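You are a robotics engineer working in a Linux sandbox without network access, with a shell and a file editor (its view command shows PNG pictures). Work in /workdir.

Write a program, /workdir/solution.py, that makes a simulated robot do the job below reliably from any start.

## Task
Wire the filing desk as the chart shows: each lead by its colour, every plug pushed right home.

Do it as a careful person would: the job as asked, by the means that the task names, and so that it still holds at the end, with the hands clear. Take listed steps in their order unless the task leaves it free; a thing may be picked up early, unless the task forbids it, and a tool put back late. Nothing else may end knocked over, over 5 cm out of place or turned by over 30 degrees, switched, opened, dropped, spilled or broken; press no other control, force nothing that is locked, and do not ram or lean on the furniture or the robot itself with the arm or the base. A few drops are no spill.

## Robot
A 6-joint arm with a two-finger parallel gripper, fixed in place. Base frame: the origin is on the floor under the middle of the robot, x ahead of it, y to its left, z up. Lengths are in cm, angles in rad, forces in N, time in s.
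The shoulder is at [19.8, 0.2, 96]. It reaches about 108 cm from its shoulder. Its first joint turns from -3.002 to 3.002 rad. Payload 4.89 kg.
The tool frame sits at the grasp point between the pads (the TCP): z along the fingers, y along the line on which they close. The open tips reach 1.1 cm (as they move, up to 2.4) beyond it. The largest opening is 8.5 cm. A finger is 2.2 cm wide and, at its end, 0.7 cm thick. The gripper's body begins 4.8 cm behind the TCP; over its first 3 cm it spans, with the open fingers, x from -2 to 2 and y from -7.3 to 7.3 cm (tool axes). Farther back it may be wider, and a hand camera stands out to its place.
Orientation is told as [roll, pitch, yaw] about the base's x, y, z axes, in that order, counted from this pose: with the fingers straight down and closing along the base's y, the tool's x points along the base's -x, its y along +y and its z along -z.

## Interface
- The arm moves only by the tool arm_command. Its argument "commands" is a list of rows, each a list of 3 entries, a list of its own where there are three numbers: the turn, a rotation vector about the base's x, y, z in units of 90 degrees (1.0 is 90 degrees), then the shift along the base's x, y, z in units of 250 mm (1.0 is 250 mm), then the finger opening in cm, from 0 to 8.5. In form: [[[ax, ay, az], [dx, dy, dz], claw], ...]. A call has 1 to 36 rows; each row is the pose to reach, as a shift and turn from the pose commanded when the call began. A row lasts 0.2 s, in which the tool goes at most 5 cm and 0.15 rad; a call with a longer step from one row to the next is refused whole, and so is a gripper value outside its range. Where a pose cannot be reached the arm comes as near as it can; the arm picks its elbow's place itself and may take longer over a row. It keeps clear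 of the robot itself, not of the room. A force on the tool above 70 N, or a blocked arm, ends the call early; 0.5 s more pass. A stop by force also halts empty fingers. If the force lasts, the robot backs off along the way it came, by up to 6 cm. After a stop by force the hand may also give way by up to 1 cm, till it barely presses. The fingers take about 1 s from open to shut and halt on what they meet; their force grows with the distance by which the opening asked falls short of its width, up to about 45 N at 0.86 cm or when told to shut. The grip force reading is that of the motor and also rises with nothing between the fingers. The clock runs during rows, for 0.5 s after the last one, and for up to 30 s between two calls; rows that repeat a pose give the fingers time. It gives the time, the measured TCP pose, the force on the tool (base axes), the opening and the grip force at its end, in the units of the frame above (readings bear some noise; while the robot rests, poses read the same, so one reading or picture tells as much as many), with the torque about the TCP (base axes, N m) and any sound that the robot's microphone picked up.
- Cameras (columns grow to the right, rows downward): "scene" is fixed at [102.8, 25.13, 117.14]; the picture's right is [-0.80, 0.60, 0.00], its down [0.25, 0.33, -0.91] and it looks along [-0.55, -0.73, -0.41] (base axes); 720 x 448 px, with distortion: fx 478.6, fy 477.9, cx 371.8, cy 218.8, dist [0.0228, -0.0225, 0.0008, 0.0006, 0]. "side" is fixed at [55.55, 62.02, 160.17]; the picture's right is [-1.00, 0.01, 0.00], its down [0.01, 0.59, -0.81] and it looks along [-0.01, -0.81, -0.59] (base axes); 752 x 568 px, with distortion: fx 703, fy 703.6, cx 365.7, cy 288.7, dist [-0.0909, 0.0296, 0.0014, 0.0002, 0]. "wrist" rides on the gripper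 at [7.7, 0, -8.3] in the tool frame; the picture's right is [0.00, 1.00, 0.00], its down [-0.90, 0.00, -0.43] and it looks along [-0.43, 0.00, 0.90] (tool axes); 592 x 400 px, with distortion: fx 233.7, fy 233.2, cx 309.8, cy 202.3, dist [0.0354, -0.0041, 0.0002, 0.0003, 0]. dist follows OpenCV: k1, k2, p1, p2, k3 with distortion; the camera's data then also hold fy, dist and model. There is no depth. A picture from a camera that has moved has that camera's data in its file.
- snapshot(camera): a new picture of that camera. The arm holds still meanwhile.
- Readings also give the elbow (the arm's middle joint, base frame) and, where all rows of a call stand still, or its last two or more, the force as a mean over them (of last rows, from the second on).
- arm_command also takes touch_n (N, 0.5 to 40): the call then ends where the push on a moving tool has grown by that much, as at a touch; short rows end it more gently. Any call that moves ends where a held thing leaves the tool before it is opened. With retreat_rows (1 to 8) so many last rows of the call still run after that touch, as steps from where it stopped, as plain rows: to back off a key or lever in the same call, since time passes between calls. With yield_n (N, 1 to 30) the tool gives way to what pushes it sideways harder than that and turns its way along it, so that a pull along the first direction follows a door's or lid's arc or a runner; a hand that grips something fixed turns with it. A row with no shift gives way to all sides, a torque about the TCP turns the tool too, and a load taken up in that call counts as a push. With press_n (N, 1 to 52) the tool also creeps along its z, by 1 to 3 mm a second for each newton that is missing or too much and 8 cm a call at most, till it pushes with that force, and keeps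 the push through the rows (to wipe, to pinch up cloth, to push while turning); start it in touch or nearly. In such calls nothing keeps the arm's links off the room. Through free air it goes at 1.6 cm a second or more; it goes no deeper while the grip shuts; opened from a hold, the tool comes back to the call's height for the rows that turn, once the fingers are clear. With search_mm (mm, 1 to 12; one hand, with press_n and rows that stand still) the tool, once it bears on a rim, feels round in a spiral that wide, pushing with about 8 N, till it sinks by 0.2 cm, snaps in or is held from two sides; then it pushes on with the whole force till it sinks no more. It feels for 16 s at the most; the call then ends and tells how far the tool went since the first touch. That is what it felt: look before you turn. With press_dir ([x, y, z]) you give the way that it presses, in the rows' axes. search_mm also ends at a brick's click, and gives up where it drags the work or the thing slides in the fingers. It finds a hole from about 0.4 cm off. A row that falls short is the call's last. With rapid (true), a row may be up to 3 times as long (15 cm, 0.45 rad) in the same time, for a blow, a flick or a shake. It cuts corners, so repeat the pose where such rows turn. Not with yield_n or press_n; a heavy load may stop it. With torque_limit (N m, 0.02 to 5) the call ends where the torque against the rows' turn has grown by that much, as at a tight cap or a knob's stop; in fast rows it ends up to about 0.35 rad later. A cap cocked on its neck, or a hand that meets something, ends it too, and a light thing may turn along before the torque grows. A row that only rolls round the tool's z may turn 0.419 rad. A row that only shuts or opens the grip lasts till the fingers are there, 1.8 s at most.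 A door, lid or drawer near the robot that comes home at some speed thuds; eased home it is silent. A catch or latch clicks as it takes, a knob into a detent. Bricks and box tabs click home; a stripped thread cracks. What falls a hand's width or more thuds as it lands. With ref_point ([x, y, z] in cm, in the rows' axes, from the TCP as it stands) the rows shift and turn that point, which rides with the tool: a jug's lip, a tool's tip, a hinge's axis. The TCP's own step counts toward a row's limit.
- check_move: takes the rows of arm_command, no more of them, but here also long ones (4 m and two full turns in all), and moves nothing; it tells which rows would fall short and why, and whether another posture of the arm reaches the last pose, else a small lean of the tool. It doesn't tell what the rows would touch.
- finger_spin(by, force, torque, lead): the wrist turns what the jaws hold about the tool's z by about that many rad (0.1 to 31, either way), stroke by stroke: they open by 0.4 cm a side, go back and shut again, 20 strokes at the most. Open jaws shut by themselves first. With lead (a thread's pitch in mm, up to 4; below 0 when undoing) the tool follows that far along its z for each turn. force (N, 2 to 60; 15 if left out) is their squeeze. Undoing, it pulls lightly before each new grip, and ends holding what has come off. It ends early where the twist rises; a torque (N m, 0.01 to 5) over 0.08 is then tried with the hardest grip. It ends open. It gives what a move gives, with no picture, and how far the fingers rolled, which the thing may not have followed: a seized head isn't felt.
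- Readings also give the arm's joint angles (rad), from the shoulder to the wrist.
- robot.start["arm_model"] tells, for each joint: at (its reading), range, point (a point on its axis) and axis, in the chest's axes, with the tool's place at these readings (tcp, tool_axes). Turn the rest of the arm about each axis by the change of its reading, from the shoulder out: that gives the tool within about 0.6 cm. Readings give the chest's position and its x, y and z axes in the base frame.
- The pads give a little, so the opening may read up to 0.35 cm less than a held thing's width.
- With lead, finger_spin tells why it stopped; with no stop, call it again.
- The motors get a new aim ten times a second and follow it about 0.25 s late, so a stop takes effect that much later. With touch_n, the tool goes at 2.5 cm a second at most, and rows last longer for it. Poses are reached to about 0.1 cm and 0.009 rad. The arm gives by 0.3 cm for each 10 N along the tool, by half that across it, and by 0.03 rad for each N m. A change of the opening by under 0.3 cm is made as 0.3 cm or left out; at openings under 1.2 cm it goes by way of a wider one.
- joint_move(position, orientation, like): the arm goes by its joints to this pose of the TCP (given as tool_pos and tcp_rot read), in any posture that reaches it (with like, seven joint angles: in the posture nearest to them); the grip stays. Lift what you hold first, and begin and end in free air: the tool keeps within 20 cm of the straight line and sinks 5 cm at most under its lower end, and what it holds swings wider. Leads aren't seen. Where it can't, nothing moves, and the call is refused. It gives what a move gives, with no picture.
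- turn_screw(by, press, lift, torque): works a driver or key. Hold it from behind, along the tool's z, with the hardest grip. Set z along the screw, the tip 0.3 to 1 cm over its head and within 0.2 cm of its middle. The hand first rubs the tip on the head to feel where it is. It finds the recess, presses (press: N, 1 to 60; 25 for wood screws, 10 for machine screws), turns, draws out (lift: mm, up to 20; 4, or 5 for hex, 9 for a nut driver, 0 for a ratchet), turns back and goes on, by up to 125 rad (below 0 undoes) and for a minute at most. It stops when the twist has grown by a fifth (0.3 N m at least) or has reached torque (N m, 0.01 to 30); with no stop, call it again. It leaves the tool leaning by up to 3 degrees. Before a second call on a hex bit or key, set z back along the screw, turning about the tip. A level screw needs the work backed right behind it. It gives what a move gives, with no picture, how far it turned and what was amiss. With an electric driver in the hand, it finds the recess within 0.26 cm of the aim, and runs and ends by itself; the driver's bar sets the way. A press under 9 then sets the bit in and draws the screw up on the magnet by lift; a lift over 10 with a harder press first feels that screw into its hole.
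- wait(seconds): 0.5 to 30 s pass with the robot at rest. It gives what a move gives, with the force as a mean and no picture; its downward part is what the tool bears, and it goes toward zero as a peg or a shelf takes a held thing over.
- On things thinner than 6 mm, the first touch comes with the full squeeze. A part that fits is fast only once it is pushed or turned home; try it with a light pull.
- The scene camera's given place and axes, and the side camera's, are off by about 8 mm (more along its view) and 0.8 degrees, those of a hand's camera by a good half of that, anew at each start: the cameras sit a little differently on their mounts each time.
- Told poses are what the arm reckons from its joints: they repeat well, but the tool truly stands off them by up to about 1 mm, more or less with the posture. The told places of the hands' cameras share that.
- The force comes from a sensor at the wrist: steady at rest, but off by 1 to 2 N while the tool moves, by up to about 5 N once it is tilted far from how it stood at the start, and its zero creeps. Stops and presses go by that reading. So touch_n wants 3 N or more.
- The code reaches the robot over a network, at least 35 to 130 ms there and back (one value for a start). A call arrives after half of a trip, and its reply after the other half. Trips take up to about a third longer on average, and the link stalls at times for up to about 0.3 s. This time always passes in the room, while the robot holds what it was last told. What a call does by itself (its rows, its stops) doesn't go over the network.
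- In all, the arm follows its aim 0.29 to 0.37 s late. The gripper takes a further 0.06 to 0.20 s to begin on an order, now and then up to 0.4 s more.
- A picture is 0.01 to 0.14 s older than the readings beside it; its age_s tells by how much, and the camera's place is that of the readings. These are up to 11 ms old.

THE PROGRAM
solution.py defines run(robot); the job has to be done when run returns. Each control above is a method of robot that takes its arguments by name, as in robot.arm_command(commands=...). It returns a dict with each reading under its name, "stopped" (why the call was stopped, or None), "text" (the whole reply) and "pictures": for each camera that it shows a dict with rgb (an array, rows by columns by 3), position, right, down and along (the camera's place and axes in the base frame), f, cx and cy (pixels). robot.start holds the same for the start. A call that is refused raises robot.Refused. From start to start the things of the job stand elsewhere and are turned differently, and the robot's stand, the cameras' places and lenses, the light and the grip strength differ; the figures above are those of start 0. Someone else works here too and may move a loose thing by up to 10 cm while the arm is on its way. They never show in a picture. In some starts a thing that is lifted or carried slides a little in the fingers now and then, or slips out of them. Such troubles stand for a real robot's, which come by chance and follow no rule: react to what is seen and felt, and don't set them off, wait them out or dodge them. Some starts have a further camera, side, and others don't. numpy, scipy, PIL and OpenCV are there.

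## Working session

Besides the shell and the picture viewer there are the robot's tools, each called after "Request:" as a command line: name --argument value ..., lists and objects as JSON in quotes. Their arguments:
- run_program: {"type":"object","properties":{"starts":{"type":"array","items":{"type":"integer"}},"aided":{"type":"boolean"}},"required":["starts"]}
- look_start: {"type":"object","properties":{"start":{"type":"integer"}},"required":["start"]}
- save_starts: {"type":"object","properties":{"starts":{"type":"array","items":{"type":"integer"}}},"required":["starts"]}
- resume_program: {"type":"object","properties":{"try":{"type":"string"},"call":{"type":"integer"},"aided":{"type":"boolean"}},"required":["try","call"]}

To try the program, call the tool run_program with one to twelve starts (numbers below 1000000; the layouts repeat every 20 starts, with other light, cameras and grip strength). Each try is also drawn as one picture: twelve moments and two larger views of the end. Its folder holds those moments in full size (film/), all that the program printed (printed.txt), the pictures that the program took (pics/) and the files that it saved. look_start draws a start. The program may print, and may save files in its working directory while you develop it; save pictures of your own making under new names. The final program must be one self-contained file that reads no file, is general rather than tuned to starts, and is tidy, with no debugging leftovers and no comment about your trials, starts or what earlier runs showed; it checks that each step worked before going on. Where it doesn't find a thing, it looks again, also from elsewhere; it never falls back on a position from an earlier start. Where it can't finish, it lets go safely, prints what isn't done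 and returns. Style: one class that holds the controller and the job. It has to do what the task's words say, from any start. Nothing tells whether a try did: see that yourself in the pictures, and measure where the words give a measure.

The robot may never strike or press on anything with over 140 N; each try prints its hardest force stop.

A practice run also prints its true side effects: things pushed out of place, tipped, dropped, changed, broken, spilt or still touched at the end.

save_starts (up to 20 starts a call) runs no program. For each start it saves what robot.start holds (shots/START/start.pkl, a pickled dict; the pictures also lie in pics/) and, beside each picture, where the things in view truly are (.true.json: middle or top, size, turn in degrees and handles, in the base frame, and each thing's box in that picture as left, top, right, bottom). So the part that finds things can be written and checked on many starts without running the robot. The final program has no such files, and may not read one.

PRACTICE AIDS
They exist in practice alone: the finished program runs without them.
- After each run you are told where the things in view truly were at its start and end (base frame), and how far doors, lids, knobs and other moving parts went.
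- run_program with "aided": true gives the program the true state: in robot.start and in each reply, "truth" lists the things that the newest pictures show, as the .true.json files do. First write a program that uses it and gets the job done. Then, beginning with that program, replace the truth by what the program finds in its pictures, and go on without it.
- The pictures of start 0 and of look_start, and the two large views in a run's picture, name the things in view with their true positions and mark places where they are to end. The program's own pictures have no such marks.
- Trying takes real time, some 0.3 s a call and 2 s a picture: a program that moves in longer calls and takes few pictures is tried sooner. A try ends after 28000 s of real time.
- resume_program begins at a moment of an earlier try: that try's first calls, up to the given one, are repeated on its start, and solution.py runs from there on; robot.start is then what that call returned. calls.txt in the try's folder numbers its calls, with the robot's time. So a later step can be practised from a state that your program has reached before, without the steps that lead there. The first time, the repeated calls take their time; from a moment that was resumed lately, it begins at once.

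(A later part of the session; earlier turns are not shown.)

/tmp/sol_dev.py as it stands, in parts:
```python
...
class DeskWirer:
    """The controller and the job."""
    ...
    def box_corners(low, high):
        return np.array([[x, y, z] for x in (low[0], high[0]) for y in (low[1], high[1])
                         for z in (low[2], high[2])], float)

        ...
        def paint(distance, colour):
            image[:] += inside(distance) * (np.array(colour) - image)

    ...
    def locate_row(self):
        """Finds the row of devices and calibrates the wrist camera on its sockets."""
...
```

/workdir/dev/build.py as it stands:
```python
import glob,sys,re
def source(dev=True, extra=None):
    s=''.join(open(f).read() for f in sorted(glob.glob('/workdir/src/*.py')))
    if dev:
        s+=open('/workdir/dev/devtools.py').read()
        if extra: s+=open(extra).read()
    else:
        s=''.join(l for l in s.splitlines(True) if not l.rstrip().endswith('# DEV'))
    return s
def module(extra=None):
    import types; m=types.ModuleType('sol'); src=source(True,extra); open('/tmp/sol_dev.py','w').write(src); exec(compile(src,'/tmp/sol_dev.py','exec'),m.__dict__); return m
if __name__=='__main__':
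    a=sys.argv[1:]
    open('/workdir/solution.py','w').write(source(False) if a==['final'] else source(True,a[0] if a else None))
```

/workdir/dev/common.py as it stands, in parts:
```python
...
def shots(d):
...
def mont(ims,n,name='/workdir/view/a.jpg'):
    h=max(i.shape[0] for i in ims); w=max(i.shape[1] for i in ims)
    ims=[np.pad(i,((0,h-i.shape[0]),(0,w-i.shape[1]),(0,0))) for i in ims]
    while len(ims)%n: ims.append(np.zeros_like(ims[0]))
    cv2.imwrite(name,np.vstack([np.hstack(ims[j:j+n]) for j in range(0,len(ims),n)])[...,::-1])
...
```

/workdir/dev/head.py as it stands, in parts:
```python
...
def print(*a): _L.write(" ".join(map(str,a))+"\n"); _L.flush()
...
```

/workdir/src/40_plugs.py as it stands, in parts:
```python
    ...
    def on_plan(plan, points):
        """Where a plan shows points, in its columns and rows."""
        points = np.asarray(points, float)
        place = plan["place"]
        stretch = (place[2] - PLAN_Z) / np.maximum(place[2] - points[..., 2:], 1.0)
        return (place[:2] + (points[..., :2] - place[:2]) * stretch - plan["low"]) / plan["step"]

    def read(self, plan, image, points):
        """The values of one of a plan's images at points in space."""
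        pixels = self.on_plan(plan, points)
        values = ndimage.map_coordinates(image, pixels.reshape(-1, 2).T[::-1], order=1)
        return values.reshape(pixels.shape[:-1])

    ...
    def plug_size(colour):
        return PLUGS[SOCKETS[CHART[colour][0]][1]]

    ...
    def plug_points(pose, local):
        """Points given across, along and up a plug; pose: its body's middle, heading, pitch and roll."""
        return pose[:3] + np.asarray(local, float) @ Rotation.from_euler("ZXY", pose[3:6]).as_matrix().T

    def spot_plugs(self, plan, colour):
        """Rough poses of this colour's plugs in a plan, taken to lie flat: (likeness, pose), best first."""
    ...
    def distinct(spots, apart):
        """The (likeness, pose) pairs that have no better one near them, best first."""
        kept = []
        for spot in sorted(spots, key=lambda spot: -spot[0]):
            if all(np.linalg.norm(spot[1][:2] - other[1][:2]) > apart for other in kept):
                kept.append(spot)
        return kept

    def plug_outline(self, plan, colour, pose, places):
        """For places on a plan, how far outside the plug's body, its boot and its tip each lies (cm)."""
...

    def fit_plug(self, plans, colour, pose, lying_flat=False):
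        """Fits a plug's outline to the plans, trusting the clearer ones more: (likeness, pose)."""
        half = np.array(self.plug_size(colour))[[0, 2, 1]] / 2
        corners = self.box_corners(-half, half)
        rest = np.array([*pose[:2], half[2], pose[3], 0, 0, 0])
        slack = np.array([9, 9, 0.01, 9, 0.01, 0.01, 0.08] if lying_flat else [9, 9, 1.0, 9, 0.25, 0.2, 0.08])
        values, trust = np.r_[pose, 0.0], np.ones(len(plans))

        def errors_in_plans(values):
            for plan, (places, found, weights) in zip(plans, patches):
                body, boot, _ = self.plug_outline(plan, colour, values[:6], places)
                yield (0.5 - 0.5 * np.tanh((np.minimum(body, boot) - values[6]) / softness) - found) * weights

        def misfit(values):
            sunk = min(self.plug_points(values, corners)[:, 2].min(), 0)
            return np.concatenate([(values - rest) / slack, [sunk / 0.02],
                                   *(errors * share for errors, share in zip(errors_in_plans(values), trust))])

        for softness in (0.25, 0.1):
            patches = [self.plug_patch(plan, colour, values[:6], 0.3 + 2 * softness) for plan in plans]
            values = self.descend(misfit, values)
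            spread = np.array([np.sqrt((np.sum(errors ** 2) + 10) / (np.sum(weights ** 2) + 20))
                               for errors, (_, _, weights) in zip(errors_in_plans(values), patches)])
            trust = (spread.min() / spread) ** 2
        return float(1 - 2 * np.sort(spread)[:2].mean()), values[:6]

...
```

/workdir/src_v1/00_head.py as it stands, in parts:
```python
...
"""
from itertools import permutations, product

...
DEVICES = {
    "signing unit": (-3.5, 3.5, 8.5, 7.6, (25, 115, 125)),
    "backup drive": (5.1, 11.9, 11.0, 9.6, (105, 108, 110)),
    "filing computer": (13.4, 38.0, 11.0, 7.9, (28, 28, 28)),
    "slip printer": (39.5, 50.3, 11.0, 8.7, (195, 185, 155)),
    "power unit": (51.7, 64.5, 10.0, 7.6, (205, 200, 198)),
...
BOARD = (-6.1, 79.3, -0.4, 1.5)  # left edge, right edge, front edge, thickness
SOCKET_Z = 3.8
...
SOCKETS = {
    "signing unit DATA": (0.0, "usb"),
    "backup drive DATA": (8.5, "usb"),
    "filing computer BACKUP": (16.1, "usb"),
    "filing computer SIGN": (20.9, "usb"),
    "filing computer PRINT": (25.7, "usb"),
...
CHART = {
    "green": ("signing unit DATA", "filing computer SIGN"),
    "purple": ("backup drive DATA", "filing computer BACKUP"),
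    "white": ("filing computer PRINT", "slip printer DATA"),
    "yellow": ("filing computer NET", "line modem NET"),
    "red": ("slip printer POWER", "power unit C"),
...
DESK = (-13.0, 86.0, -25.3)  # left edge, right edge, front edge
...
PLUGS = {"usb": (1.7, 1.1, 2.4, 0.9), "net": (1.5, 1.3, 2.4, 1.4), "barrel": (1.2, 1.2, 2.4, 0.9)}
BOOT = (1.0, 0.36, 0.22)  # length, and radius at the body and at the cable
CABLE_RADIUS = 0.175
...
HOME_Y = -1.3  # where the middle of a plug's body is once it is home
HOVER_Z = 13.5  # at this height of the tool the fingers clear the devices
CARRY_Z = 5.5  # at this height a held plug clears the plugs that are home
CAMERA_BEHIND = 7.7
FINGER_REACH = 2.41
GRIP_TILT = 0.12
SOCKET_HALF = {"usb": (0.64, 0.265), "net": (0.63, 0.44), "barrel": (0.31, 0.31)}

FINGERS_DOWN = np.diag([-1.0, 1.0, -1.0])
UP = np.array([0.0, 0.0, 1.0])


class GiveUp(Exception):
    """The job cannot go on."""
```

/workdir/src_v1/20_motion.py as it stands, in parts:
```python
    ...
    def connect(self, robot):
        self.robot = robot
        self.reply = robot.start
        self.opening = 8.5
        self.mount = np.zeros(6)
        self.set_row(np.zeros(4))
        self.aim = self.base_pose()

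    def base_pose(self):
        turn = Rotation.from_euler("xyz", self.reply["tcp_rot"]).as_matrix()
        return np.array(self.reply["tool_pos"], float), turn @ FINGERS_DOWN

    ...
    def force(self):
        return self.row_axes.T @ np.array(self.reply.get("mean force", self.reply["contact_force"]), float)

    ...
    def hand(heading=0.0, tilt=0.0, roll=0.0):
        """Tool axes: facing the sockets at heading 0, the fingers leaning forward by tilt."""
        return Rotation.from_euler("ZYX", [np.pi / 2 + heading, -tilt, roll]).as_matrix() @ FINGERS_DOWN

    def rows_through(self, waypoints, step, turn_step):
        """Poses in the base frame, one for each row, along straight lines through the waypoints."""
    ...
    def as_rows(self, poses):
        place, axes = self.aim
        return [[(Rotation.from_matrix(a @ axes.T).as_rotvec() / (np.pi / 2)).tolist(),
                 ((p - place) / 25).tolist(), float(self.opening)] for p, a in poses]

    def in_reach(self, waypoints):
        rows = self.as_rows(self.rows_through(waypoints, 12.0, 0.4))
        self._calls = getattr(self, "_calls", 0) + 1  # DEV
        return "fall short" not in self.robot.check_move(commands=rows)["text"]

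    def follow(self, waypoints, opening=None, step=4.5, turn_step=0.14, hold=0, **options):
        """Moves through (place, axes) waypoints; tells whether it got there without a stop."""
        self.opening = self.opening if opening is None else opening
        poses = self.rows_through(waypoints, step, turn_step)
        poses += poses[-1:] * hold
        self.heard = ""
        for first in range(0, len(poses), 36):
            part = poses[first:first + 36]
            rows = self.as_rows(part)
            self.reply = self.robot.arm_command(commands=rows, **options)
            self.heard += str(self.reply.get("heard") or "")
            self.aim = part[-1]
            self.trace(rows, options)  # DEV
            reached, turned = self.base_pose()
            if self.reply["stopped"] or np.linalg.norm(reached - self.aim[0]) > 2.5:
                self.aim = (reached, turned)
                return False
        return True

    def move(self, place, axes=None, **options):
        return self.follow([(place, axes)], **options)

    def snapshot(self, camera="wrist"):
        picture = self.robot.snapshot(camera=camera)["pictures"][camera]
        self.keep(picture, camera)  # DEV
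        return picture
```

```bash
cd /workdir; python3 - <<'E'
p='src/20_motion.py'; s=open(p).read()
a=s.index('    def follow('); b=s.index('    def snapshot(')
s=s[:a]+'''    def follow(self, waypoints, opening=None, step=4.5, turn_step=0.14, hold=0, **options):
        """Moves through (place, axes) waypoints; tells whether it got there without a stop."""
        self.opening = self.opening if opening is None else opening
        poses = self.rows_through(waypoints, step, turn_step)
        poses += poses[-1:] * hold
        for first in range(0, len(poses), 36):
            part = poses[first:first + 36]
            rows = self.as_rows(part)
            self.reply = self.robot.arm_command(commands=rows, **options)
            self.sounds += str(self.reply.get("heard") or "")
            self.aim = place, axes = part[-1]
            self.trace(rows, options)  # DEV
            reached, turned = self.base_pose()
            off = np.linalg.norm(reached - place)
            free = np.linalg.norm(self.force()) < 3
            if self.reply["stopped"] or off > 0.5 + 0.04 * np.linalg.norm(self.force()):
                self.aim = reached, turned
                return False
            if free:
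                share = 1.0 if off > 0.2 else 0.5
                turn = Rotation.from_matrix(turned @ axes.T).as_rotvec()
                self.aim = place + share * (reached - place), Rotation.from_rotvec(share * turn).as_matrix() @ axes
        return True

    def move(self, place, axes=None, **options):
        return self.follow([(place, axes)], **options)

    def shift(self, by, **options):
        return self.move(self.pose(aimed=True)[0] + by, **options)

    def set_opening(self, opening):
        self.shift(0.0, opening=opening)

    def bear(self, direction, force, limit):
        """Edges along a direction till the tool pushes that hard, gets to the limit or a plug snaps home."""
        snaps = self.sounds.count("snap")
        for _ in range(14):
            missing, left = force + self.force() @ direction, limit - self.pose()[0] @ direction
            if missing < 1.0 or left < 0.03 or self.sounds.count("snap") > snaps:
                break
            if not self.shift(direction * np.clip(min(0.04 * missing, left + 0.15), 0.12, 0.35), step=0.2):
                break
        return self.sounds.count("snap") > snaps

    def relax(self):
        """Takes the push off whatever the tool bears on."""
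        self.move(self.pose()[0])

    def rise(self):
        """Lifts the empty hand till it clears the devices, shaking off a cable that it has caught."""
        for way_out in ((0, -1.5, -1), (1.5, -1, -1), (-3, 0, -1), (1.5, 2, -1), (0, -3, 0)):
            place = self.pose(aimed=True)[0]
            if place[2] > HOVER_Z - 0.3 or self.move((*place[:2], HOVER_Z), touch_n=SNAG_N):
                return
            self.note("WARN rise stopped", self.force().round(1))  # DEV
            self.shift(np.array(way_out, float), opening=min(self.opening + 1.0, 5.0), touch_n=SNAG_N)
        raise GiveUp("the hand is caught")

'''+s[b:]
s=s.replace('''        self.opening = 8.5
''','''        self.opening = 8.5
        self.sounds = ""
''')
open(p,'w').write(s)

p='src/00_head.py'; s=open(p).read()
s=s.replace('GRIP_TILT = 0.12\n','GRIP_TILT = 0.12\nSNAG_N = 7.0  # a move among the leads ends where it meets this force\n')
s=s.replace('UP = np.array([0.0, 0.0, 1.0])\n','UP = np.array([0.0, 0.0, 1.0])\nINWARD = np.array([0.0, 1.0, 0.0])\n')
s=s.replace('from itertools import','from collections import Counter, namedtuple\nfrom itertools import')
s=s.replace('\n\nclass GiveUp','''
# purpose: "plug in" or "move" by the plug's body, or "pull" by its cable
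Grip = namedtuple("Grip", "cost purpose tips heading opening")


class GiveUp''')
open(p,'w').write(s)

p='src/40_plugs.py'; s=open(p).read()
s=s.replace("def fit_plug(self, plans, colour, pose, lying_flat=False)","def fit_plug(self, plans, colour, pose, level=False)")
s=s.replace("rest = np.array([*pose[:2], half[2], pose[3], 0, 0, 0])","rest = np.r_[pose, 0.0]").replace("if lying_flat else","if level else").replace("values, trust = np.r_[pose, 0.0], np","values, trust = rest, np")
open(p,'w').write(s)
E
cat > src/50_find.py <<'E'

    # ---------------------------------------------------------- finding the plugs

    def open_sockets(self, colour):
        return [socket for socket in CHART[colour] if socket not in self.seated]

    def is_loose(self, colour, pose, plan):
        """Whether a plug spotted in a plan is something other than one that is home."""
        homes = [(SOCKETS[socket][0], HOME_Y, SOCKET_Z) for socket in CHART[colour] if socket in self.seated]
        return all(np.linalg.norm(self.on_plan(plan, home) - self.on_plan(plan, pose[:3])) * plan["step"] > 1.6
                   for home in homes)

    def misses_near(self, place, radius):
        """How often taking hold has failed about here."""
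        return sum(np.linalg.norm(place[:2] - miss[:2]) < radius for miss in self.misses)

    def look_down(self, x, y, z=HOVER_Z):
        """A wrist picture with the camera over (x, y), as far as the room and the arm allow."""
        self.rise()
        place = np.array([np.clip(x, -12.0, 77.0), min(y + CAMERA_BEHIND, 1.5), z])
        for _ in range(4):
            if np.hypot(*(self.row_origin + self.row_axes @ place)[:2]) < 85 or self.in_reach([(place, self.hand())]):
                break
            place[1] -= 1.5
        self.move(place, self.hand(), hold=1)
        return self.snapshot()

    def survey(self, colours, near=None):
        """Looks along the desk till it has seen the loose plugs of these leads; notes their poses."""
        aside, y, z = ((0, -17, 21), (9, -12, 17), (-5, -19, 16), (4, -9, 24))[max(self.unseen[c] for c in colours) % 4]
        stations = list(np.arange(-1.0, 77.0, 19.0) + aside) + [-10.0] * (aside > 5)
        near = self.pose()[0][0] if near is None else near
        if len(colours) == 1:
            stations = [near + aside] + sorted(stations, key=lambda x: abs(x - near))
        else:
            known = np.array([pose[0] for colour in colours for pose in self.loose[colour]] or stations)
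            stations.sort(key=lambda x: (min(abs(x - known)) > 11, x if near < 38 else -x))
        spots = {colour: [] for colour in colours}
        for x in stations:
            self.tag = "survey"  # DEV
            plan = self.plan(self.look_down(x, y, z), (x - 17, DESK[2] - 3), (x + 17, 2), 0.1)
            for colour in colours:
                rough = [spot for spot in self.spot_plugs(plan, colour)
                         if spot[0] > 0.45 and abs(spot[1][0] - x) < 14.5 and self.is_loose(colour, spot[1], plan)]
                spots[colour] += [(score - 0.08 * self.misses_near(pose, 1.5), pose) for score, pose in rough]
                spots[colour] = self.distinct(spots[colour], 1.8)[:len(self.open_sockets(colour))]
            if all(sum(spot[0] > 0.72 for spot in spots[colour]) == len(self.open_sockets(colour)) for colour in colours):
                break
        self.note("survey", {c: [(round(s, 2), p[[0, 1, 3]].round(1).tolist()) for s, p in spots[c]] for c in spots})  # DEV
        for colour in colours:
            self.loose[colour] = [pose for _, pose in spots[colour]]
            self.unseen[colour] += sum(score > 0.62 for score, _ in spots[colour]) < len(self.open_sockets(colour))

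    def examine(self, rough):
        """Plans of the desk round a plug, seen from three sides."""
        side = 8 if self.pose()[0][0] > rough[0] else -8
        middle = np.clip(rough[0], -6.0, 71.0)
        pictures = [self.look_down(x, rough[1] + dy) for x, dy in
                    ((middle + side, -6.0), (middle - side, -6.0), (rough[0], 1.0))]
        return [self.plan(picture, rough[:2] - (12, 12), rough[:2] + (12, 9), 0.08) for picture in pictures]

    def recognise(self, colour, rough, plans):
        """The pose of the plug that the plans show near a rough one, or None."""
        spots = [spot for plan in plans for spot in self.spot_plugs(plan, colour)
                 if spot[0] > 0.45 and np.linalg.norm(spot[1][:2] - rough[:2]) < 3 and self.is_loose(colour, spot[1], plan)]
        if not spots:
            return None
        best = max(spots, key=lambda spot: spot[0] - 0.1 * np.linalg.norm(spot[1][:2] - rough[:2]))[1]
        start = best.copy()
        start[:2] = np.mean([pose[:2] for _, pose in spots if np.linalg.norm(pose[:2] - best[:2]) < 1.2], axis=0)
        likeness, pose = self.fit_plug(plans, colour, start)
        self.note("close", colour, round(likeness, 2), pose.round(2), [round(s[0], 2) for s in spots])  # DEV
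        return pose if likeness > 0.25 else None

    def trace_cable(self, colour, pose, plans):
        """Points half a centimetre apart along a plug's cable, from its boot on, as far as it is seen."""
        images = [cv2.GaussianBlur(np.maximum(plan["maps"][colour], 0.55 * np.max(list(plan["maps"].values()), axis=0)),
                                   (0, 0), 0.1 / plan["step"]) for plan in plans]
        bends, climbs = np.array(list(product(np.linspace(-0.3, 0.3, 7), (-0.18, 0, 0.18)))).T
        paths = self.plug_points(pose, [(0, -self.plug_size(colour)[2] / 2 - BOOT[0], 0)])[None]
        headings, scores, support = pose[3:4], np.zeros(1), np.ones((1, 1))
        for _ in range(18):
            turned = headings[:, None] + bends
            ends = paths[:, -1:] + np.stack([0.5 * np.sin(turned), -0.5 * np.cos(turned), 0 * turned + climbs], -1)
            ends[..., 2] = np.maximum(ends[..., 2], CABLE_RADIUS)
            found = sum(self.read(plan, image, ends) for plan, image in zip(plans, images))
            found /= np.maximum(sum(self.read(plan, plan["seen"], ends) for plan in plans), 2)
            totals = scores[:, None] + found - 0.4 * abs(bends) - 0.1 * abs(climbs) - 0.02 * ends[..., 2]
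            i, j = np.unravel_index(np.argsort(-totals, axis=None)[:200], totals.shape)
            paths, support = np.concatenate([paths[i], ends[i, j][:, None]], 1), np.c_[support[i], found[i, j]]
            headings, scores = turned[i, j], totals[i, j]
        lost = np.flatnonzero(np.r_[np.maximum(support[0, 1:], support[0, :-1]), 0] < 0.4)[0]
        return paths[0, :max(lost, 1)]

    def clutter(self, colour, pose, cable, plans):
        """Points, 0.2 cm apart, that things other than this plug and its cable fill."""
        points = np.stack(np.meshgrid(np.arange(-10, 10, 0.2) + pose[0], np.arange(-11, 7, 0.2) + pose[1],
                                      np.arange(0.2, 4.9, 0.2)), -1).reshape(-1, 3)
        views = []
        for plan in plans:
            rows, columns = plan["seen"].shape
            places = np.stack(np.meshgrid(np.arange(columns), np.arange(rows)), -1).reshape(-1, 2)
            outside = np.min(self.plug_outline(plan, colour, pose, places), axis=0).reshape(rows, columns)
            line = cv2.polylines(np.ones((rows, columns), np.uint8), [self.on_plan(plan, cable).round().astype(np.int32)], False, 0)
            outside = np.minimum(outside, ndimage.distance_transform_edt(line) * plan["step"] - 0.25)
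            blocked = np.max([*plan["maps"].values(), outside < 0.1, 1 - plan["seen"]], axis=0)
            points = points[self.read(plan, 1 - blocked, points) < 0.5]
            margins = {"white": 0.2, "black": 0.35, colour: 0.3}
            views.append([found * (outside > margins.get(name, -9)) for name, found in plan["maps"].items()])
        sightings = sum(np.array([self.read(plan, found, points) > 0.5 for found in maps], int) for plan, maps in zip(plans, views))
        return points[sightings.max(0) >= 2]
E
cat > src/60_hands.py <<'E'

    # ------------------------------------------------------------ handling a plug

    def tool_at(self, tips, heading, tilt=GRIP_TILT):
        """The tool's pose that has the middle of the fingertips here."""
        axes = self.hand(heading, tilt)
        return tips - FINGER_REACH * axes[:, 2], axes

    @staticmethod
    def facing(heading):
        """Level unit vectors to the right of a heading and along it."""
        return np.array([[np.cos(heading), np.sin(heading), 0], [-np.sin(heading), np.cos(heading), 0]])

    def hand_is_clear(self, grip):
        """Whether the hand stays off the board, the devices and the plugs that are home."""
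        half = grip.opening / 2
        outline = ((1.1, half + 0.7, 2.4), (0.9, half + 1.35, 1.7), (1.4, half + 1.4, -1.6), (1.3, half + 2.7, -2.6),
                   (1.95, half + 1.5, -3.2), (1.1, half / 2 + 4.0, -4.9), (1.95, half / 2 + 2.2, -5.5), (1.1, 6.7, -7.2))
        spread = list(product((-1, 0, 1), np.linspace(-1, 1, 9), (1,)))
        local = np.r_[(np.array(outline)[:, None] * spread).reshape(-1, 3), self.box_corners((6, -2.5, -7), (10, 2.5, -7))]
        place, axes = self.tool_at(grip.tips, grip.heading)
        x, y, z = (place + local @ axes.T).T
        blocks = [BOARD] + [(left - 0.8, right + 0.8, 0.0, top) for left, right, _, top, _ in DEVICES.values()]
        for socket in self.seated:
            middle, half = SOCKETS[socket][0], PLUGS[SOCKETS[socket][1]][0] / 2
            blocks += [(middle - half, middle + half, -2.6, 4.5), (middle - 0.3, middle + 0.3, -4.0, 4.2)]
        return not any(((x > left - 0.15) & (x < right + 0.15) & (y > front - 0.15) & (z < top + 0.2)).any()
                       for left, right, front, top in blocks)

    def grips(self, colour, pose, cable):
        """The ways to take hold of a plug or of its cable, each with the cost of its roundabout."""
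        width, height = self.plug_size(colour)[:2]
        for back, left, right in product((0.6, 0.9, 1.2, 1.5, 0.1, -0.5, -1.1), (0.6, 0.3), (0.6, 0.3)):
            tips = self.plug_points(np.r_[pose[:5], 0], ((right - left) / 2, -back, 0))
            raised = max(tips[2] - height / 2, 0.0)
            tips[2] = raised + 0.38 + min(raised, 0.1)
            cost = 0.05 * abs(back - 0.6) + 0.08 * (1.2 - left - right) + 0.15 * (back < 0.5)
            yield Grip(cost, "plug in" if back > 0.5 else "move", tips, pose[3], width + left + right)
        for i in range(1, len(cable) - 1):
            ahead = cable[max(i - 2, 0)] - cable[min(i + 2, len(cable) - 1)]
            heading = (np.arctan2(-ahead[0], ahead[1]) + np.pi / 2) % np.pi - np.pi / 2
            tips = np.r_[cable[i, :2], max(cable[i, 2] - 1.0, 0.16)]
            yield Grip(0.35 + 0.01 * i + 0.1 * cable[i, 2], "pull", tips, heading, 1.6)

    def disturbance(self, grip, clutter):
        """How much of other things a grip comes down on or takes between the fingers (cm3)."""
        across, along = self.facing(grip.heading) @ (clutter - grip.tips).T
        above = clutter[:, 2] - grip.tips[2]
        beside = abs(across) - grip.opening / 2
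        met = (above > (0.0 if grip.purpose == "pull" else 0.3)) & (abs(along + GRIP_TILT * above) < 1.25)
        brushed = beside < np.interp(above, (0.6, 0.8, 3.8, 4.8), (0.75, 1.4, 1.4, 2.7))
        return (met * np.where(beside < 0.6, 1.0, 0.2 * brushed)).sum() * 0.2 ** 3

    def choose_grip(self, colour, pose, cable, clutter):
        """The grip that costs least, or None if the hand cannot get at the plug."""
        grips = [grip._replace(cost=grip.cost + self.disturbance(grip, clutter) + 0.2 * self.misses_near(grip.tips, 0.8))
                 for grip in self.grips(colour, pose, cable) if self.hand_is_clear(grip)]
        self.note("grips", {p: round(min([g.cost for g in grips if g.purpose == p] + [9]), 2) for p in ("plug in", "move", "pull")}, len(cable))  # DEV
        return min(grips, key=lambda grip: grip.cost, default=None)

    def is_propped(self, colour, pose, clutter):
        """Whether a plug lies on another lead."""
        width, height = self.plug_size(colour)[:2]
        across, along = self.facing(pose[3]) @ (clutter - pose[:3]).T
        beneath = (abs(across) < width / 2 + 0.7) & (abs(along) < 2.2) & (clutter[:, 2] < pose[2])
        return pose[2] > height / 2 + 0.2 and beneath.sum() > 10

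    def holds(self, colour):
        return abs(self.reply["grip_width"] - self.plug_size(colour)[0]) < 0.16

    def reach_down(self, tips, heading, opening, tilt=GRIP_TILT):
        """Lowers the open fingers to a place; tells whether they got there."""
        place, axes = self.tool_at(tips, heading, tilt)
        self.follow([((*place[:2], HOVER_Z), axes), ((*place[:2], max(place[2] + 2.0, 8.0)), None)], opening=opening)
        self.move(place, axes, step=0.5, touch_n=5)
        return np.linalg.norm(self.pose()[0] - place) < 0.45

    def let_go(self, opening):
        """Opens the fingers where they are and lifts them away."""
        self.set_opening(opening)
        self.rise()

    def pick(self, colour, pose, grip, level_it):
        """Takes a plug, levelling it on the desk in a light grip, and lifts it; tells whether it is held."""
        width, height = self.plug_size(colour)[:2]
        if not self.reach_down(grip.tips, grip.heading, grip.opening):
            self.note("WARN descent stopped", self.pose()[0].round(2), self.force().round(1))  # DEV
            return False
        self.set_opening(width - 0.15)
        middle = pose[:3].copy()
        before = self.pose()[0][2], self.reply["grip_width"], self.reply["grasp_force"]  # DEV
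        if level_it and self.reply["grasp_force"] > 5:
            self.bear(-UP, 13.0, 0.05 - FINGER_REACH)
            pressed = self.pose()[0][2], self.force()[2]  # DEV
            self.relax()
            middle[2] = height / 2
            self.note("pressed", np.round(before, 2), np.round(pressed, 2), self.pose()[0][2].round(2), self.force()[2].round(1))  # DEV
        self.set_opening(0.0)
        self.note("gripped", colour, self.reply["grip_width"], grip.purpose, round(grip.cost, 2), grip.tips.round(2), grip.opening)  # DEV
        if not self.holds(colour):
            return False
        place, axes = self.pose()
        self.held = axes.T @ (middle - place) * [1, 0, 1]
        behind = place - 1.5 * self.facing(grip.heading)[1]
        lifting = [(place + 0.6 * UP, None), (behind + 2 * UP, None), (behind + max(CARRY_Z - middle[2], 3) * UP, None)]
        return self.follow(lifting, step=0.5, touch_n=SNAG_N + 3) and self.holds(colour)

    def pull_out(self, pose, cable, grip):
        """Draws a plug out from under other things by its cable; tells whether the cable was caught."""
        if not self.reach_down(grip.tips, grip.heading, grip.opening):
            return False
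        self.set_opening(0.0)
        self.note("pinched", self.reply["grip_width"], round(grip.cost, 2), grip.tips.round(2), round(grip.heading, 2))  # DEV
        if not 0.1 < self.reply["grip_width"] < 0.8:
            return False
        away = self.facing(grip.heading)[1]
        away = away * np.sign(away @ (cable[-1] - pose[:3]))
        onward = (away - 1.5 * INWARD) / np.linalg.norm(away - 1.5 * INWARD)
        place = self.pose()[0] + 0.7 * UP
        first = place + 2.5 * away * [1, away[1] < 0, 0]
        last = first + np.clip(pose[1] + 14, 3.0, 7.5) * onward
        turned = self.hand(0.4 * grip.heading, GRIP_TILT)
        self.follow([(place, None), (first, None), (last, turned), (last - 0.5 * UP, None)], step=0.5, touch_n=SNAG_N)
        return True

    def carrying(self, middle):
        """The tool's pose that holds the plug level, facing the sockets, with its middle here."""
        axes = self.hand(0.0, GRIP_TILT)
        return np.asarray(middle, float) - axes @ self.held, axes

    def held_middle(self):
        place, axes = self.pose()
        return place + axes @ self.held

    def carry(self, colour, x, y):
        """Brings the held plug over a place, facing the sockets; tells whether it got there."""
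        now = self.held_middle()
        turning = np.array([now[0], min(now[1], -5.0), CARRY_Z])
        lane = np.clip(now[1], -14.0, -8.0) if abs(now[0] - x) > 3 else min(turning[1], y)
        waypoints = [(self.pose()[0] + turning - now, None), self.carrying((now[0], min(lane, turning[1]), CARRY_Z)),
                     self.carrying((x, lane, CARRY_Z)), self.carrying((x, y, CARRY_Z))]
        return self.follow(waypoints, step=1.0, touch_n=SNAG_N) and self.holds(colour)

    def insert(self, colour, socket):
        """Pushes the held plug into a socket; tells how it went: "home", "part way" or "missed"."""
        _, _, length, tip = self.plug_size(colour)
        touching = -length / 2 - tip
        if not self.carry(colour, SOCKETS[socket][0], touching - 1.0):
            return "missed"
        for dx, dz in ((0, 0), (0, -0.17), (0, 0.17), (0.17, 0), (-0.17, 0)):
            x, z = SOCKETS[socket][0] + dx, SOCKET_Z + dz
            if not (self.move(*self.carrying((x, touching - 0.7, z)), step=0.5, touch_n=SNAG_N) and self.holds(colour)):
                break
            self.move(*self.carrying((x, touching - 0.1, z)), step=0.3)
            deepest = self.carrying((x, HOME_Y + 0.4, z))[0][1]
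            home = self.bear(INWARD, 4.0, deepest)
            met = self.held_middle()[1]
            first = (self.held_middle() - (x, touching, z)).round(2), self.force().round(1)  # DEV
            home = home or self.bear(INWARD, 17.0, deepest)
            second = (self.held_middle() - (x, touching, z)).round(2), self.force().round(1)  # DEV
            if not home and self.held_middle()[1] > min(met + 0.16, touching + 0.6):
                home = self.bear(INWARD, 45.0, deepest)
            self.note("push", colour, socket, dx, dz, *first, *second, (self.held_middle()[1] - HOME_Y).round(2), self.force().round(1), home)  # DEV
            if home or self.held_middle()[1] > touching + 0.65:
                self.relax()
                return "home" if home else "part way"
            self.move(*self.carrying((x, touching - 0.7, z)), step=0.5)
        return "missed"

    def shove_home(self, colour, socket):
        """Pushes a plug that sticks in its socket from behind; tells whether it is home."""
        width, _, length, _ = self.plug_size(colour)
        rear = HOME_Y - length / 2 - 1.1
        home = False
        if self.reach_down(np.array([SOCKETS[socket][0], rear - 1.2, SOCKET_Z - 0.6]), 0.0, width + 0.6, 0.0):
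            self.set_opening(0.85)
            home = self.bear(INWARD, 10.0, rear + 0.5)
            first = self.pose()[0][1] - rear, self.force().round(1)  # DEV
            if not home and self.force()[1] < -6:
                home = self.bear(INWARD, 30.0 if self.pose()[0][1] > rear - 0.15 else 52.0, rear + 0.5)
                home = home or (abs(self.pose()[0][1] - rear) < 0.25 and self.force()[1] < -25)
            self.note("shove", colour, socket, first, self.pose()[0][1] - rear, self.force().round(1), self.reply["grip_width"], home)  # DEV
            self.move(self.pose()[0] - 0.3 * INWARD)
        self.let_go(width + 0.6)
        return home

    def lay_down(self, colour, near):
        """Lays the held plug on a bare piece of the desk; returns its rough pose, or None if it cannot."""
        if not (self.carry(colour, near, -8.0) and self.move(*self.carrying((near, -6.0, 9.0)), hold=1, touch_n=SNAG_N)):
            return None
        self.tag = ("bare", colour)  # DEV
        plan = self.plan(self.snapshot(), (near - 14, -21), (near + 14, 0), 0.1)
        taken = np.max([found for name, found in plan["maps"].items() if name != colour] + [1 - plan["seen"]], axis=0)
        own = cv2.morphologyEx(plan["maps"][colour], cv2.MORPH_OPEN, np.ones((9, 9), np.uint8))
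        room = ndimage.distance_transform_edt(np.maximum(taken, own) < 0.6) * plan["step"]
        spots = np.array([(x, y, 0.0) for x in np.arange(near - 8, near + 8.1, 0.5) for y in np.arange(-16, -5.4, 0.5)])
        body = np.array([(0, 1.5, 0), (0, 0, 0), (0, -1.0, 0), (0, -2.5, 0)])
        clear = np.minimum(self.read(plan, room, spots[:, None] + body) + [0.8, 0, 0, 0.8], 2.6).min(1)
        merit = clear - 0.04 * abs(spots[:, 0] - near) - 0.02 * abs(spots[:, 1] + 8)
        x, y, _ = spots[np.argmax(merit - [0.3 * self.misses_near(spot, 2.5) for spot in spots])]
        height = self.plug_size(colour)[1] / 2
        self.note("lay down", colour, x, y, clear.max().round(1))  # DEV
        if not self.follow([self.carrying((x, y, CARRY_Z)), self.carrying((x, y, height + 1.5))], step=1.0, touch_n=SNAG_N):
            return None
        self.move(*self.carrying((x, y, height)), step=0.3, touch_n=4)
        self.let_go(self.plug_size(colour)[0] + 1.2)
        return np.array([x, y, height, 0, 0, 0])

    def release(self, colour):
        """Lowers whatever is in the fingers to the desk where it is, and lets go of it."""
        place = self.pose()[0]
        if self.reply["grip_width"] > 0.1 and self.reply["grasp_force"] > 5 and place[2] > 4.5:
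            place[1] = min(place[1], -6.0)
            self.follow([(place, None), ((*place[:2], 3.3), None)], step=0.5, touch_n=5)
        self.let_go(max(self.opening, self.plug_size(colour)[0] + 1.0))
E
cat > src/70_job.py <<'E'

    # -------------------------------------------------------------------- the job

    def hindrance(self, colour, other):
        """How much wiring one lead gets in the way of a loose plug of another."""
        left, right = (SOCKETS[socket][0] for socket in CHART[colour])
        share = np.linspace(0, 1, 40)
        course = np.c_[left + (right - left) * (share - 0.1 * np.sin(2 * np.pi * share)), -1 - 11 * np.sin(np.pi * share) ** 0.8]
        lying = [self.plug_points(pose, (0, along, 0))[:2] for pose in self.loose[colour] for along in (2, -14)]

        def within(outline):
            hull = cv2.convexHull(np.array(outline, np.float32))
            return np.clip(1 + cv2.pointPolygonTest(hull, (float(other[0]), float(other[1])), True) / 2, 0, 1)

        beneath = np.interp(np.linalg.norm(course - other[:2], axis=1).min(), (2, 4.5), (1, 0))
        dragged = 0.7 * within(lying + list(course)) + 1.5 * within(lying) if lying else 0
        return beneath * np.interp(other[1], (-14, -4), (1.5, 3.5)) + 0.7 * within(course) + dragged

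    def next_lead(self, colours):
        """The lead to begin with, so that the wired leads cover as few loose plugs as can be."""
        cost = {(a, b): sum(self.hindrance(a, pose) for pose in self.loose[b]) for a, b in permutations(colours, 2)}
        order = min(permutations(colours), key=lambda order: sum(
            cost[a, b] for i, a in enumerate(order) for b in order[i + 1:]))
        self.note("order", order, [round(sum(cost[a, b] for b in order[i + 1:]), 1) for i, a in enumerate(order)])  # DEV
        return order[0]

    def next_plug(self, colour):
        """The loose plug of a lead to take first and its socket: the one that goes ahead of the other."""
        sockets, poses = self.open_sockets(colour), self.loose[colour]
        if len(sockets) == 1 or len(poses) == 1:
            return poses[0], min(sockets, key=lambda socket: abs(SOCKETS[socket][0] - poses[0][0]))
        poses = sorted(poses, key=lambda pose: self.plug_points(pose, (0, -3, 0))[0])
        rightward = sum(SOCKETS[socket][0] - pose[0] for socket, pose in zip(sockets, poses)) > 0
        return poses[int(rightward)], sockets[int(rightward)]

    def work_on(self, colour, rough, socket):
        """One go at a plug; returns where it was laid down to be taken afresh, or None."""
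        self.tag = ("close", colour, rough, set(self.seated))  # DEV
        plans = self.examine(rough)
        pose = self.recognise(colour, rough, plans)
        grip = None
        if pose is not None:
            cable = self.trace_cable(colour, pose, plans)
            clutter = self.clutter(colour, pose, cable, plans)
            grip = self.choose_grip(colour, pose, cable, clutter)
        if grip is None:
            self.misses.append(rough)
            return None
        if grip.purpose == "pull":
            if not self.pull_out(pose, cable, grip):
                self.misses.append(grip.tips)
            self.let_go(grip.opening)
            return None
        direct = grip.purpose == "plug in" and not self.is_propped(colour, pose, clutter)
        laid = None
        if self.pick(colour, pose, grip, direct):
            outcome = self.insert(colour, socket) if direct else None
            if outcome in ("home", "part way"):
                self.let_go(self.plug_size(colour)[0] + 1.0)
                if outcome == "home" or self.shove_home(colour, socket):
                    self.seated.add(socket)
                return None
            laid = self.lay_down(colour, SOCKETS[socket][0]) if self.holds(colour) else None
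        self.misses.append(grip.tips)
        if laid is None:
            self.note("WARN released", self.pose()[0].round(1), self.reply["grip_width"], self.reply["stopped"])  # DEV
            self.release(colour)
        return laid

    def wire_lead(self, colour):
        """Works on a lead till both of its plugs are home or a few goes are used up."""
        for _ in range(5):
            if not self.loose[colour]:
                return
            pose, socket = self.next_plug(colour)
            others = [other[0] for other in self.loose[colour] if other is not pose]
            near = pose[0]
            for _ in range(3):
                near, pose = pose[0], self.work_on(colour, pose, socket)
                if pose is None:
                    break
            self.note("PLUG", colour, socket, socket in self.seated)  # DEV
            if not self.open_sockets(colour):
                return
            if socket in self.seated and others:
                near = np.clip(others[0], SOCKETS[socket][0] - 20, SOCKETS[socket][0] + 20)
            self.survey([colour], near)

    def review(self):
        """Looks at every socket, and pushes on each plug that does not clearly show as home."""
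        self.sounds = ""
        colours = {socket: colour for colour, sockets in CHART.items() for socket in sockets}
        stations = np.arange(3.0, 72.0, 13.5)
        doubtful = []
        for x in stations if self.pose()[0][0] < 38 else stations[::-1]:
            self.tag = ("review", set(self.seated))  # DEV
            plan = self.plan(self.look_down(x, -6.0), (x - 14, -14), (x + 14, 2), 0.08)
            for socket, (place, _) in SOCKETS.items():
                if stations[abs(stations - place).argmin()] != x:
                    continue
                home = np.array([place, HOME_Y, SOCKET_Z, 0, 0, 0])
                likeness, pose = self.fit_plug([plan], colours[socket], home, level=True)
                there = likeness > 0.35 and abs(pose[0] - place) < 0.4 and abs(pose[3]) < 0.25
                self.note("review", socket, round(likeness, 2), (pose - home)[[0, 1, 3]].round(2))  # DEV
                if not (there and abs(pose[1] - HOME_Y) < 0.25) if socket in self.seated else there:
                    doubtful.append(socket)
        for socket in doubtful:
            self.seated.discard(socket)
            if self.shove_home(colours[socket], socket):
                self.seated.add(socket)

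    def wire_desk(self):
        self.seated, self.misses, self.unseen = set(), [], Counter()
        self.loose = {colour: [] for colour in CHART}
        self.locate_row()
        rounds = Counter()
        while colours := [colour for colour in CHART if self.open_sockets(colour) and rounds[colour] < 4]:
            fewest = min(rounds[colour] for colour in colours)
            self.survey(colours)
            colour = self.next_lead([colour for colour in colours if rounds[colour] == fewest])
            rounds[colour] += 1
            self.wire_lead(colour)
            if "pop" in self.sounds or self.open_sockets(colour) or len(colours) == 1:
                self.review()

    def run(self, robot):
        self.connect(robot)
        try:
            self.wire_desk()
        except (GiveUp, robot.Refused) as reason:
            print("stopped:", reason)
        self.rise()
        self.move((38.0, -12.0, 25.0), self.hand())
        for colour in CHART:
            for socket in self.open_sockets(colour):
                print(f"not done: the {colour} lead is not home in {socket}")


def run(robot):
    DeskWirer().run(robot)
E
cat > dev/cl.py <<'E'
# show the close looks of given calls: cl.py run call call ...
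import sys,time; sys.path.insert(0,'dev')
import build; from common import *
M=build.module(); w=M.DeskWirer(); w.seated=set(); w.misses=[]
ims=[]
S=None
for a in sys.argv[1:]:
    if not a.isdigit(): S=shots('/workdir/runs/'+a); continue
    rs=[r for r in S if r['call']<=int(a) and r['tag'][:1]==('close',)][-3:]
    _,colour,rough=rs[0]['tag'][:3]; vw(w,rs[0]); w.seated=rs[0]['tag'][3] if len(rs[0]['tag'])>3 else set()
    t=time.time()
    plans=[w.plan(r,rough[:2]-(12,12),rough[:2]+(12,9),0.08) for r in rs]
    pose=w.recognise(colour,rough,plans); g=None
    if pose is not None:
        cable=w.trace_cable(colour,pose,plans); cl=w.clutter(colour,pose,cable,plans); g=w.choose_grip(colour,pose,cable,cl)
        print(a,g and (g.purpose,g.tips.round(1)),w.is_propped(colour,pose,cl),round(time.time()-t,1))
    for k,pl in enumerate(plans):
        im=np.clip(pl['rgb'],0,255).astype(np.uint8)
        if pose is not None:
            W,H,L,_=w.plug_size(colour)
            c=w.on_plan(pl,w.plug_points(pose,w.box_corners((-W/2,-L/2,-H/2),(W/2,L/2,H/2))))
            cv2.polylines(im,[cv2.convexHull((c*8).astype(np.int32))],True,(255,0,255),1,cv2.LINE_AA,3)
            for q in w.on_plan(pl,cable): cv2.circle(im,tuple(q.round().astype(int)),1,(0,255,255),-1)
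        ims+=[im[::-1]]
    ims.append(paint(plans[0])[::-1])
    top=np.zeros_like(im)
    if pose is not None:
        P=lambda p:((np.asarray(p)[...,:2]-pl['low'])/0.08).round().astype(np.int32)
        lut=cv2.applyColorMap(np.arange(256,dtype=np.uint8)[None],cv2.COLORMAP_JET)[0,:,::-1]
        for p in cl[np.argsort(cl[:,2])]: cv2.circle(top,tuple(P(p)),1,lut[int(30+p[2]*45)].tolist(),-1)
        cv2.polylines(top,[cv2.convexHull(P(w.plug_points(pose,w.box_corners((-W/2,-L/2,0),(W/2,L/2,0))))),P(cable)],False,(255,0,255),1)
        if g:
            r,f=w.facing(g.heading)
            for s in (-1,1): cv2.polylines(top,[P([g.tips+s*r*(g.opening/2+u)+f*v for u,v in ((0,-1.1),(.7,-1.1),(.7,1.1),(0,1.1))])],True,(255,255,255),1)
    ims.append(top[::-1])
mont(ims,5)
E
python3 dev/cl.py 014_start1 152 014_start2 524 014_start4 43 220 014_start0 529
```

```text
close black 0.54 [36.92 -6.68  0.66  0.52  0.04  0.04] [np.float64(0.54), np.float64(0.99), np.float64(0.62)]
grips {'plug in': np.float64(3.08), 'move': np.float64(4.26), 'pull': np.float64(0.46)} 18
152 ('pull', array([ 40. , -12.6,   0.2])) False 0.5
close white 0.64 [23.12 -3.76  0.81  0.93  0.03 -0.3 ] [np.float64(0.82), np.float64(0.81), np.float64(1.0)]
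grips {'plug in': np.float64(0.28), 'move': np.float64(0.36), 'pull': np.float64(0.47)} 18
524 ('plug in', array([23.5, -4.2,  0.7])) False 0.5
close red 0.67 [46.04 -7.37  0.62 -0.11  0.01  0.01] [np.float64(1.0), np.float64(1.0), np.float64(1.0)]
grips {'plug in': np.float64(0.0), 'move': np.float64(0.18), 'pull': np.float64(0.4)} 16
43 ('plug in', array([46. , -8. ,  0.4])) False 0.4
close green 0.72 [28.64 -7.9   1.33 -1.55 -0.27  0.12] [np.float64(1.0), np.float64(1.0), np.float64(0.97)]
grips {'plug in': np.float64(0.51), 'move': np.float64(0.32), 'pull': np.float64(0.62)} 18
220 ('move', array([29.7, -7.9,  1. ])) True 0.3
close green 0.69 [ 26.84 -11.42   0.77  -1.51  -0.08   0.15] [np.float64(0.93), np.float64(0.9), np.float64(0.93)]
grips {'plug in': np.float64(0.11), 'move': np.float64(0.24), 'pull': np.float64(0.47)} 18
529 ('plug in', array([ 26.2, -11.5,   0.7])) True 0.3
```

View /workdir/view/a.jpg

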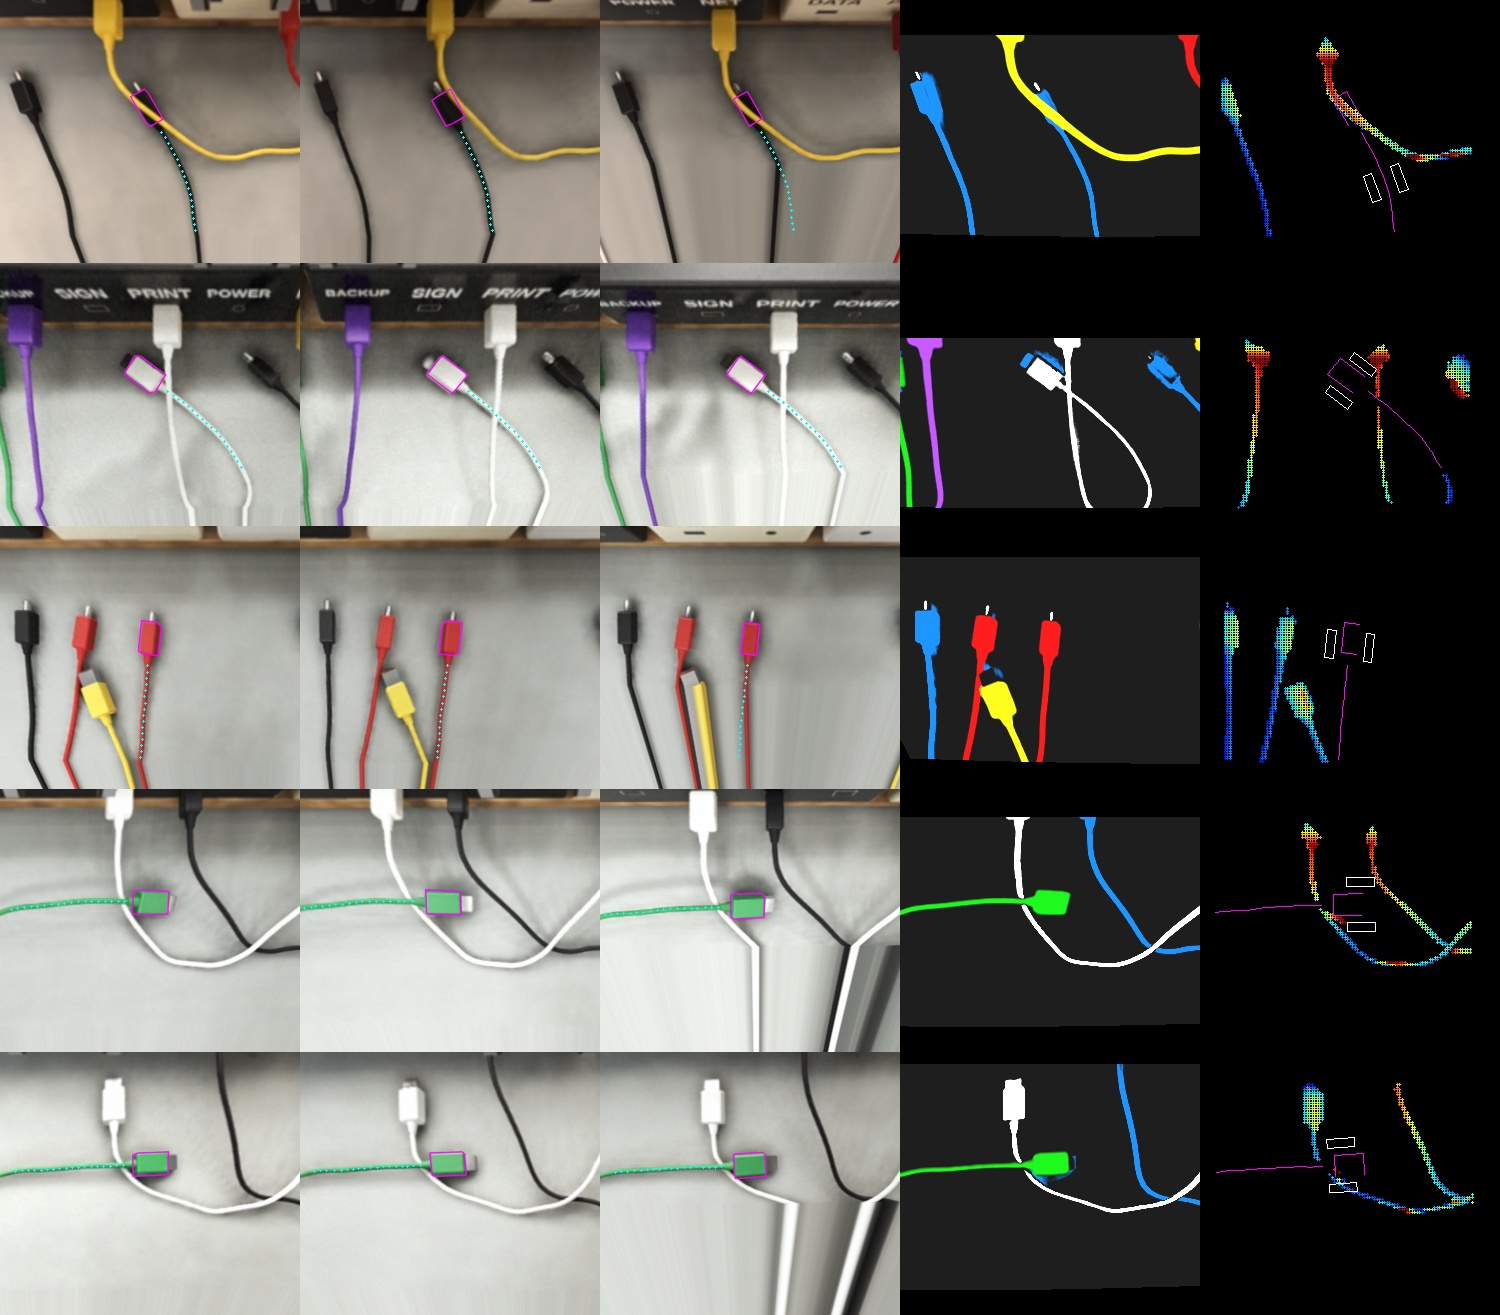

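```bash
cd /workdir
cat > dev/x_shove.py <<'E'
_ins=DeskWirer.insert; _bear=DeskWirer.bear; _done=set()
def ins(self,colour,socket):
    k=SOCKETS[socket][1]; self._short=0.62*(k not in _done); _done.add(k)
    r=_ins(self,colour,socket); self._short=0
    return r
def bear(self,d,f,limit): return _bear(self,d,f,limit-getattr(self,'_short',0))
DeskWirer.insert=ins; DeskWirer.bear=bear
E
cat > dev/lg.py <<'E'
import sys,re
# compact story of a run: only plugs that did not go in at the first go are expanded
for d in sys.argv[1:]:
    print('==',d); buf=[]; good=[]
    def flush():
        global good,buf
        if good: print('  ok:',' '.join(good)); good=[]
        if buf: print('\n'.join(buf))
        buf=[]
    for l in open(f'/workdir/runs/{d}/log.txt'):
        l=re.sub(r'np.float64\(([^)]*)\)',r'\1',l.rstrip()); l=re.sub(r' +',' ',l).replace('[ ','[').replace('array','').replace("'",""); end=l.split()[0]
        if ' mv ' in l:
            if 'passed its limit' in l or ' pop' in l or 'thud' in l or 'left the' in l or 'blocked' in l: buf.append(re.sub(r'err.*F','F',l)[:130]+'!')
            continue
        if 'survey' in l or 'rough' in l or 'calibration' in l or 'order' in l or 'pressed' in l or 'grips' in l: continue
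        if 'review' in l:
            m=re.search(r'(\S+) \[(.*)\]',l); v=list(map(float,m.group(2).split()))
            if float(m.group(1))>0.4 and abs(v[1])<0.22 and abs(v[0])<.3: continue
            if float(m.group(1))<0.2 and 'ALL' not in d: l=l+' (none)'
        if ' close ' in l: l=l[:l.index(']')+1]
        if ' push ' in l: l=re.sub(r'push (\w+) [a-zA-Z ]+',r'push ',l)
        buf.append(l[:140])
        if 'PLUG' in l:
            if 'True' in l and sum('close' in b for b in buf)==1 and sum('push' in b for b in buf)==1 and len(buf)==4: good.append(l.split()[3]); buf=[]
            else: flush()
    flush(); print('end',end)
E
python3 dev/build.py dev/x_shove.py && python3 -m pyflakes solution.py 2>/dev/null | head; python3 -c "import ast;ast.parse(open('solution.py').read())"
```

```text
(no output)
```

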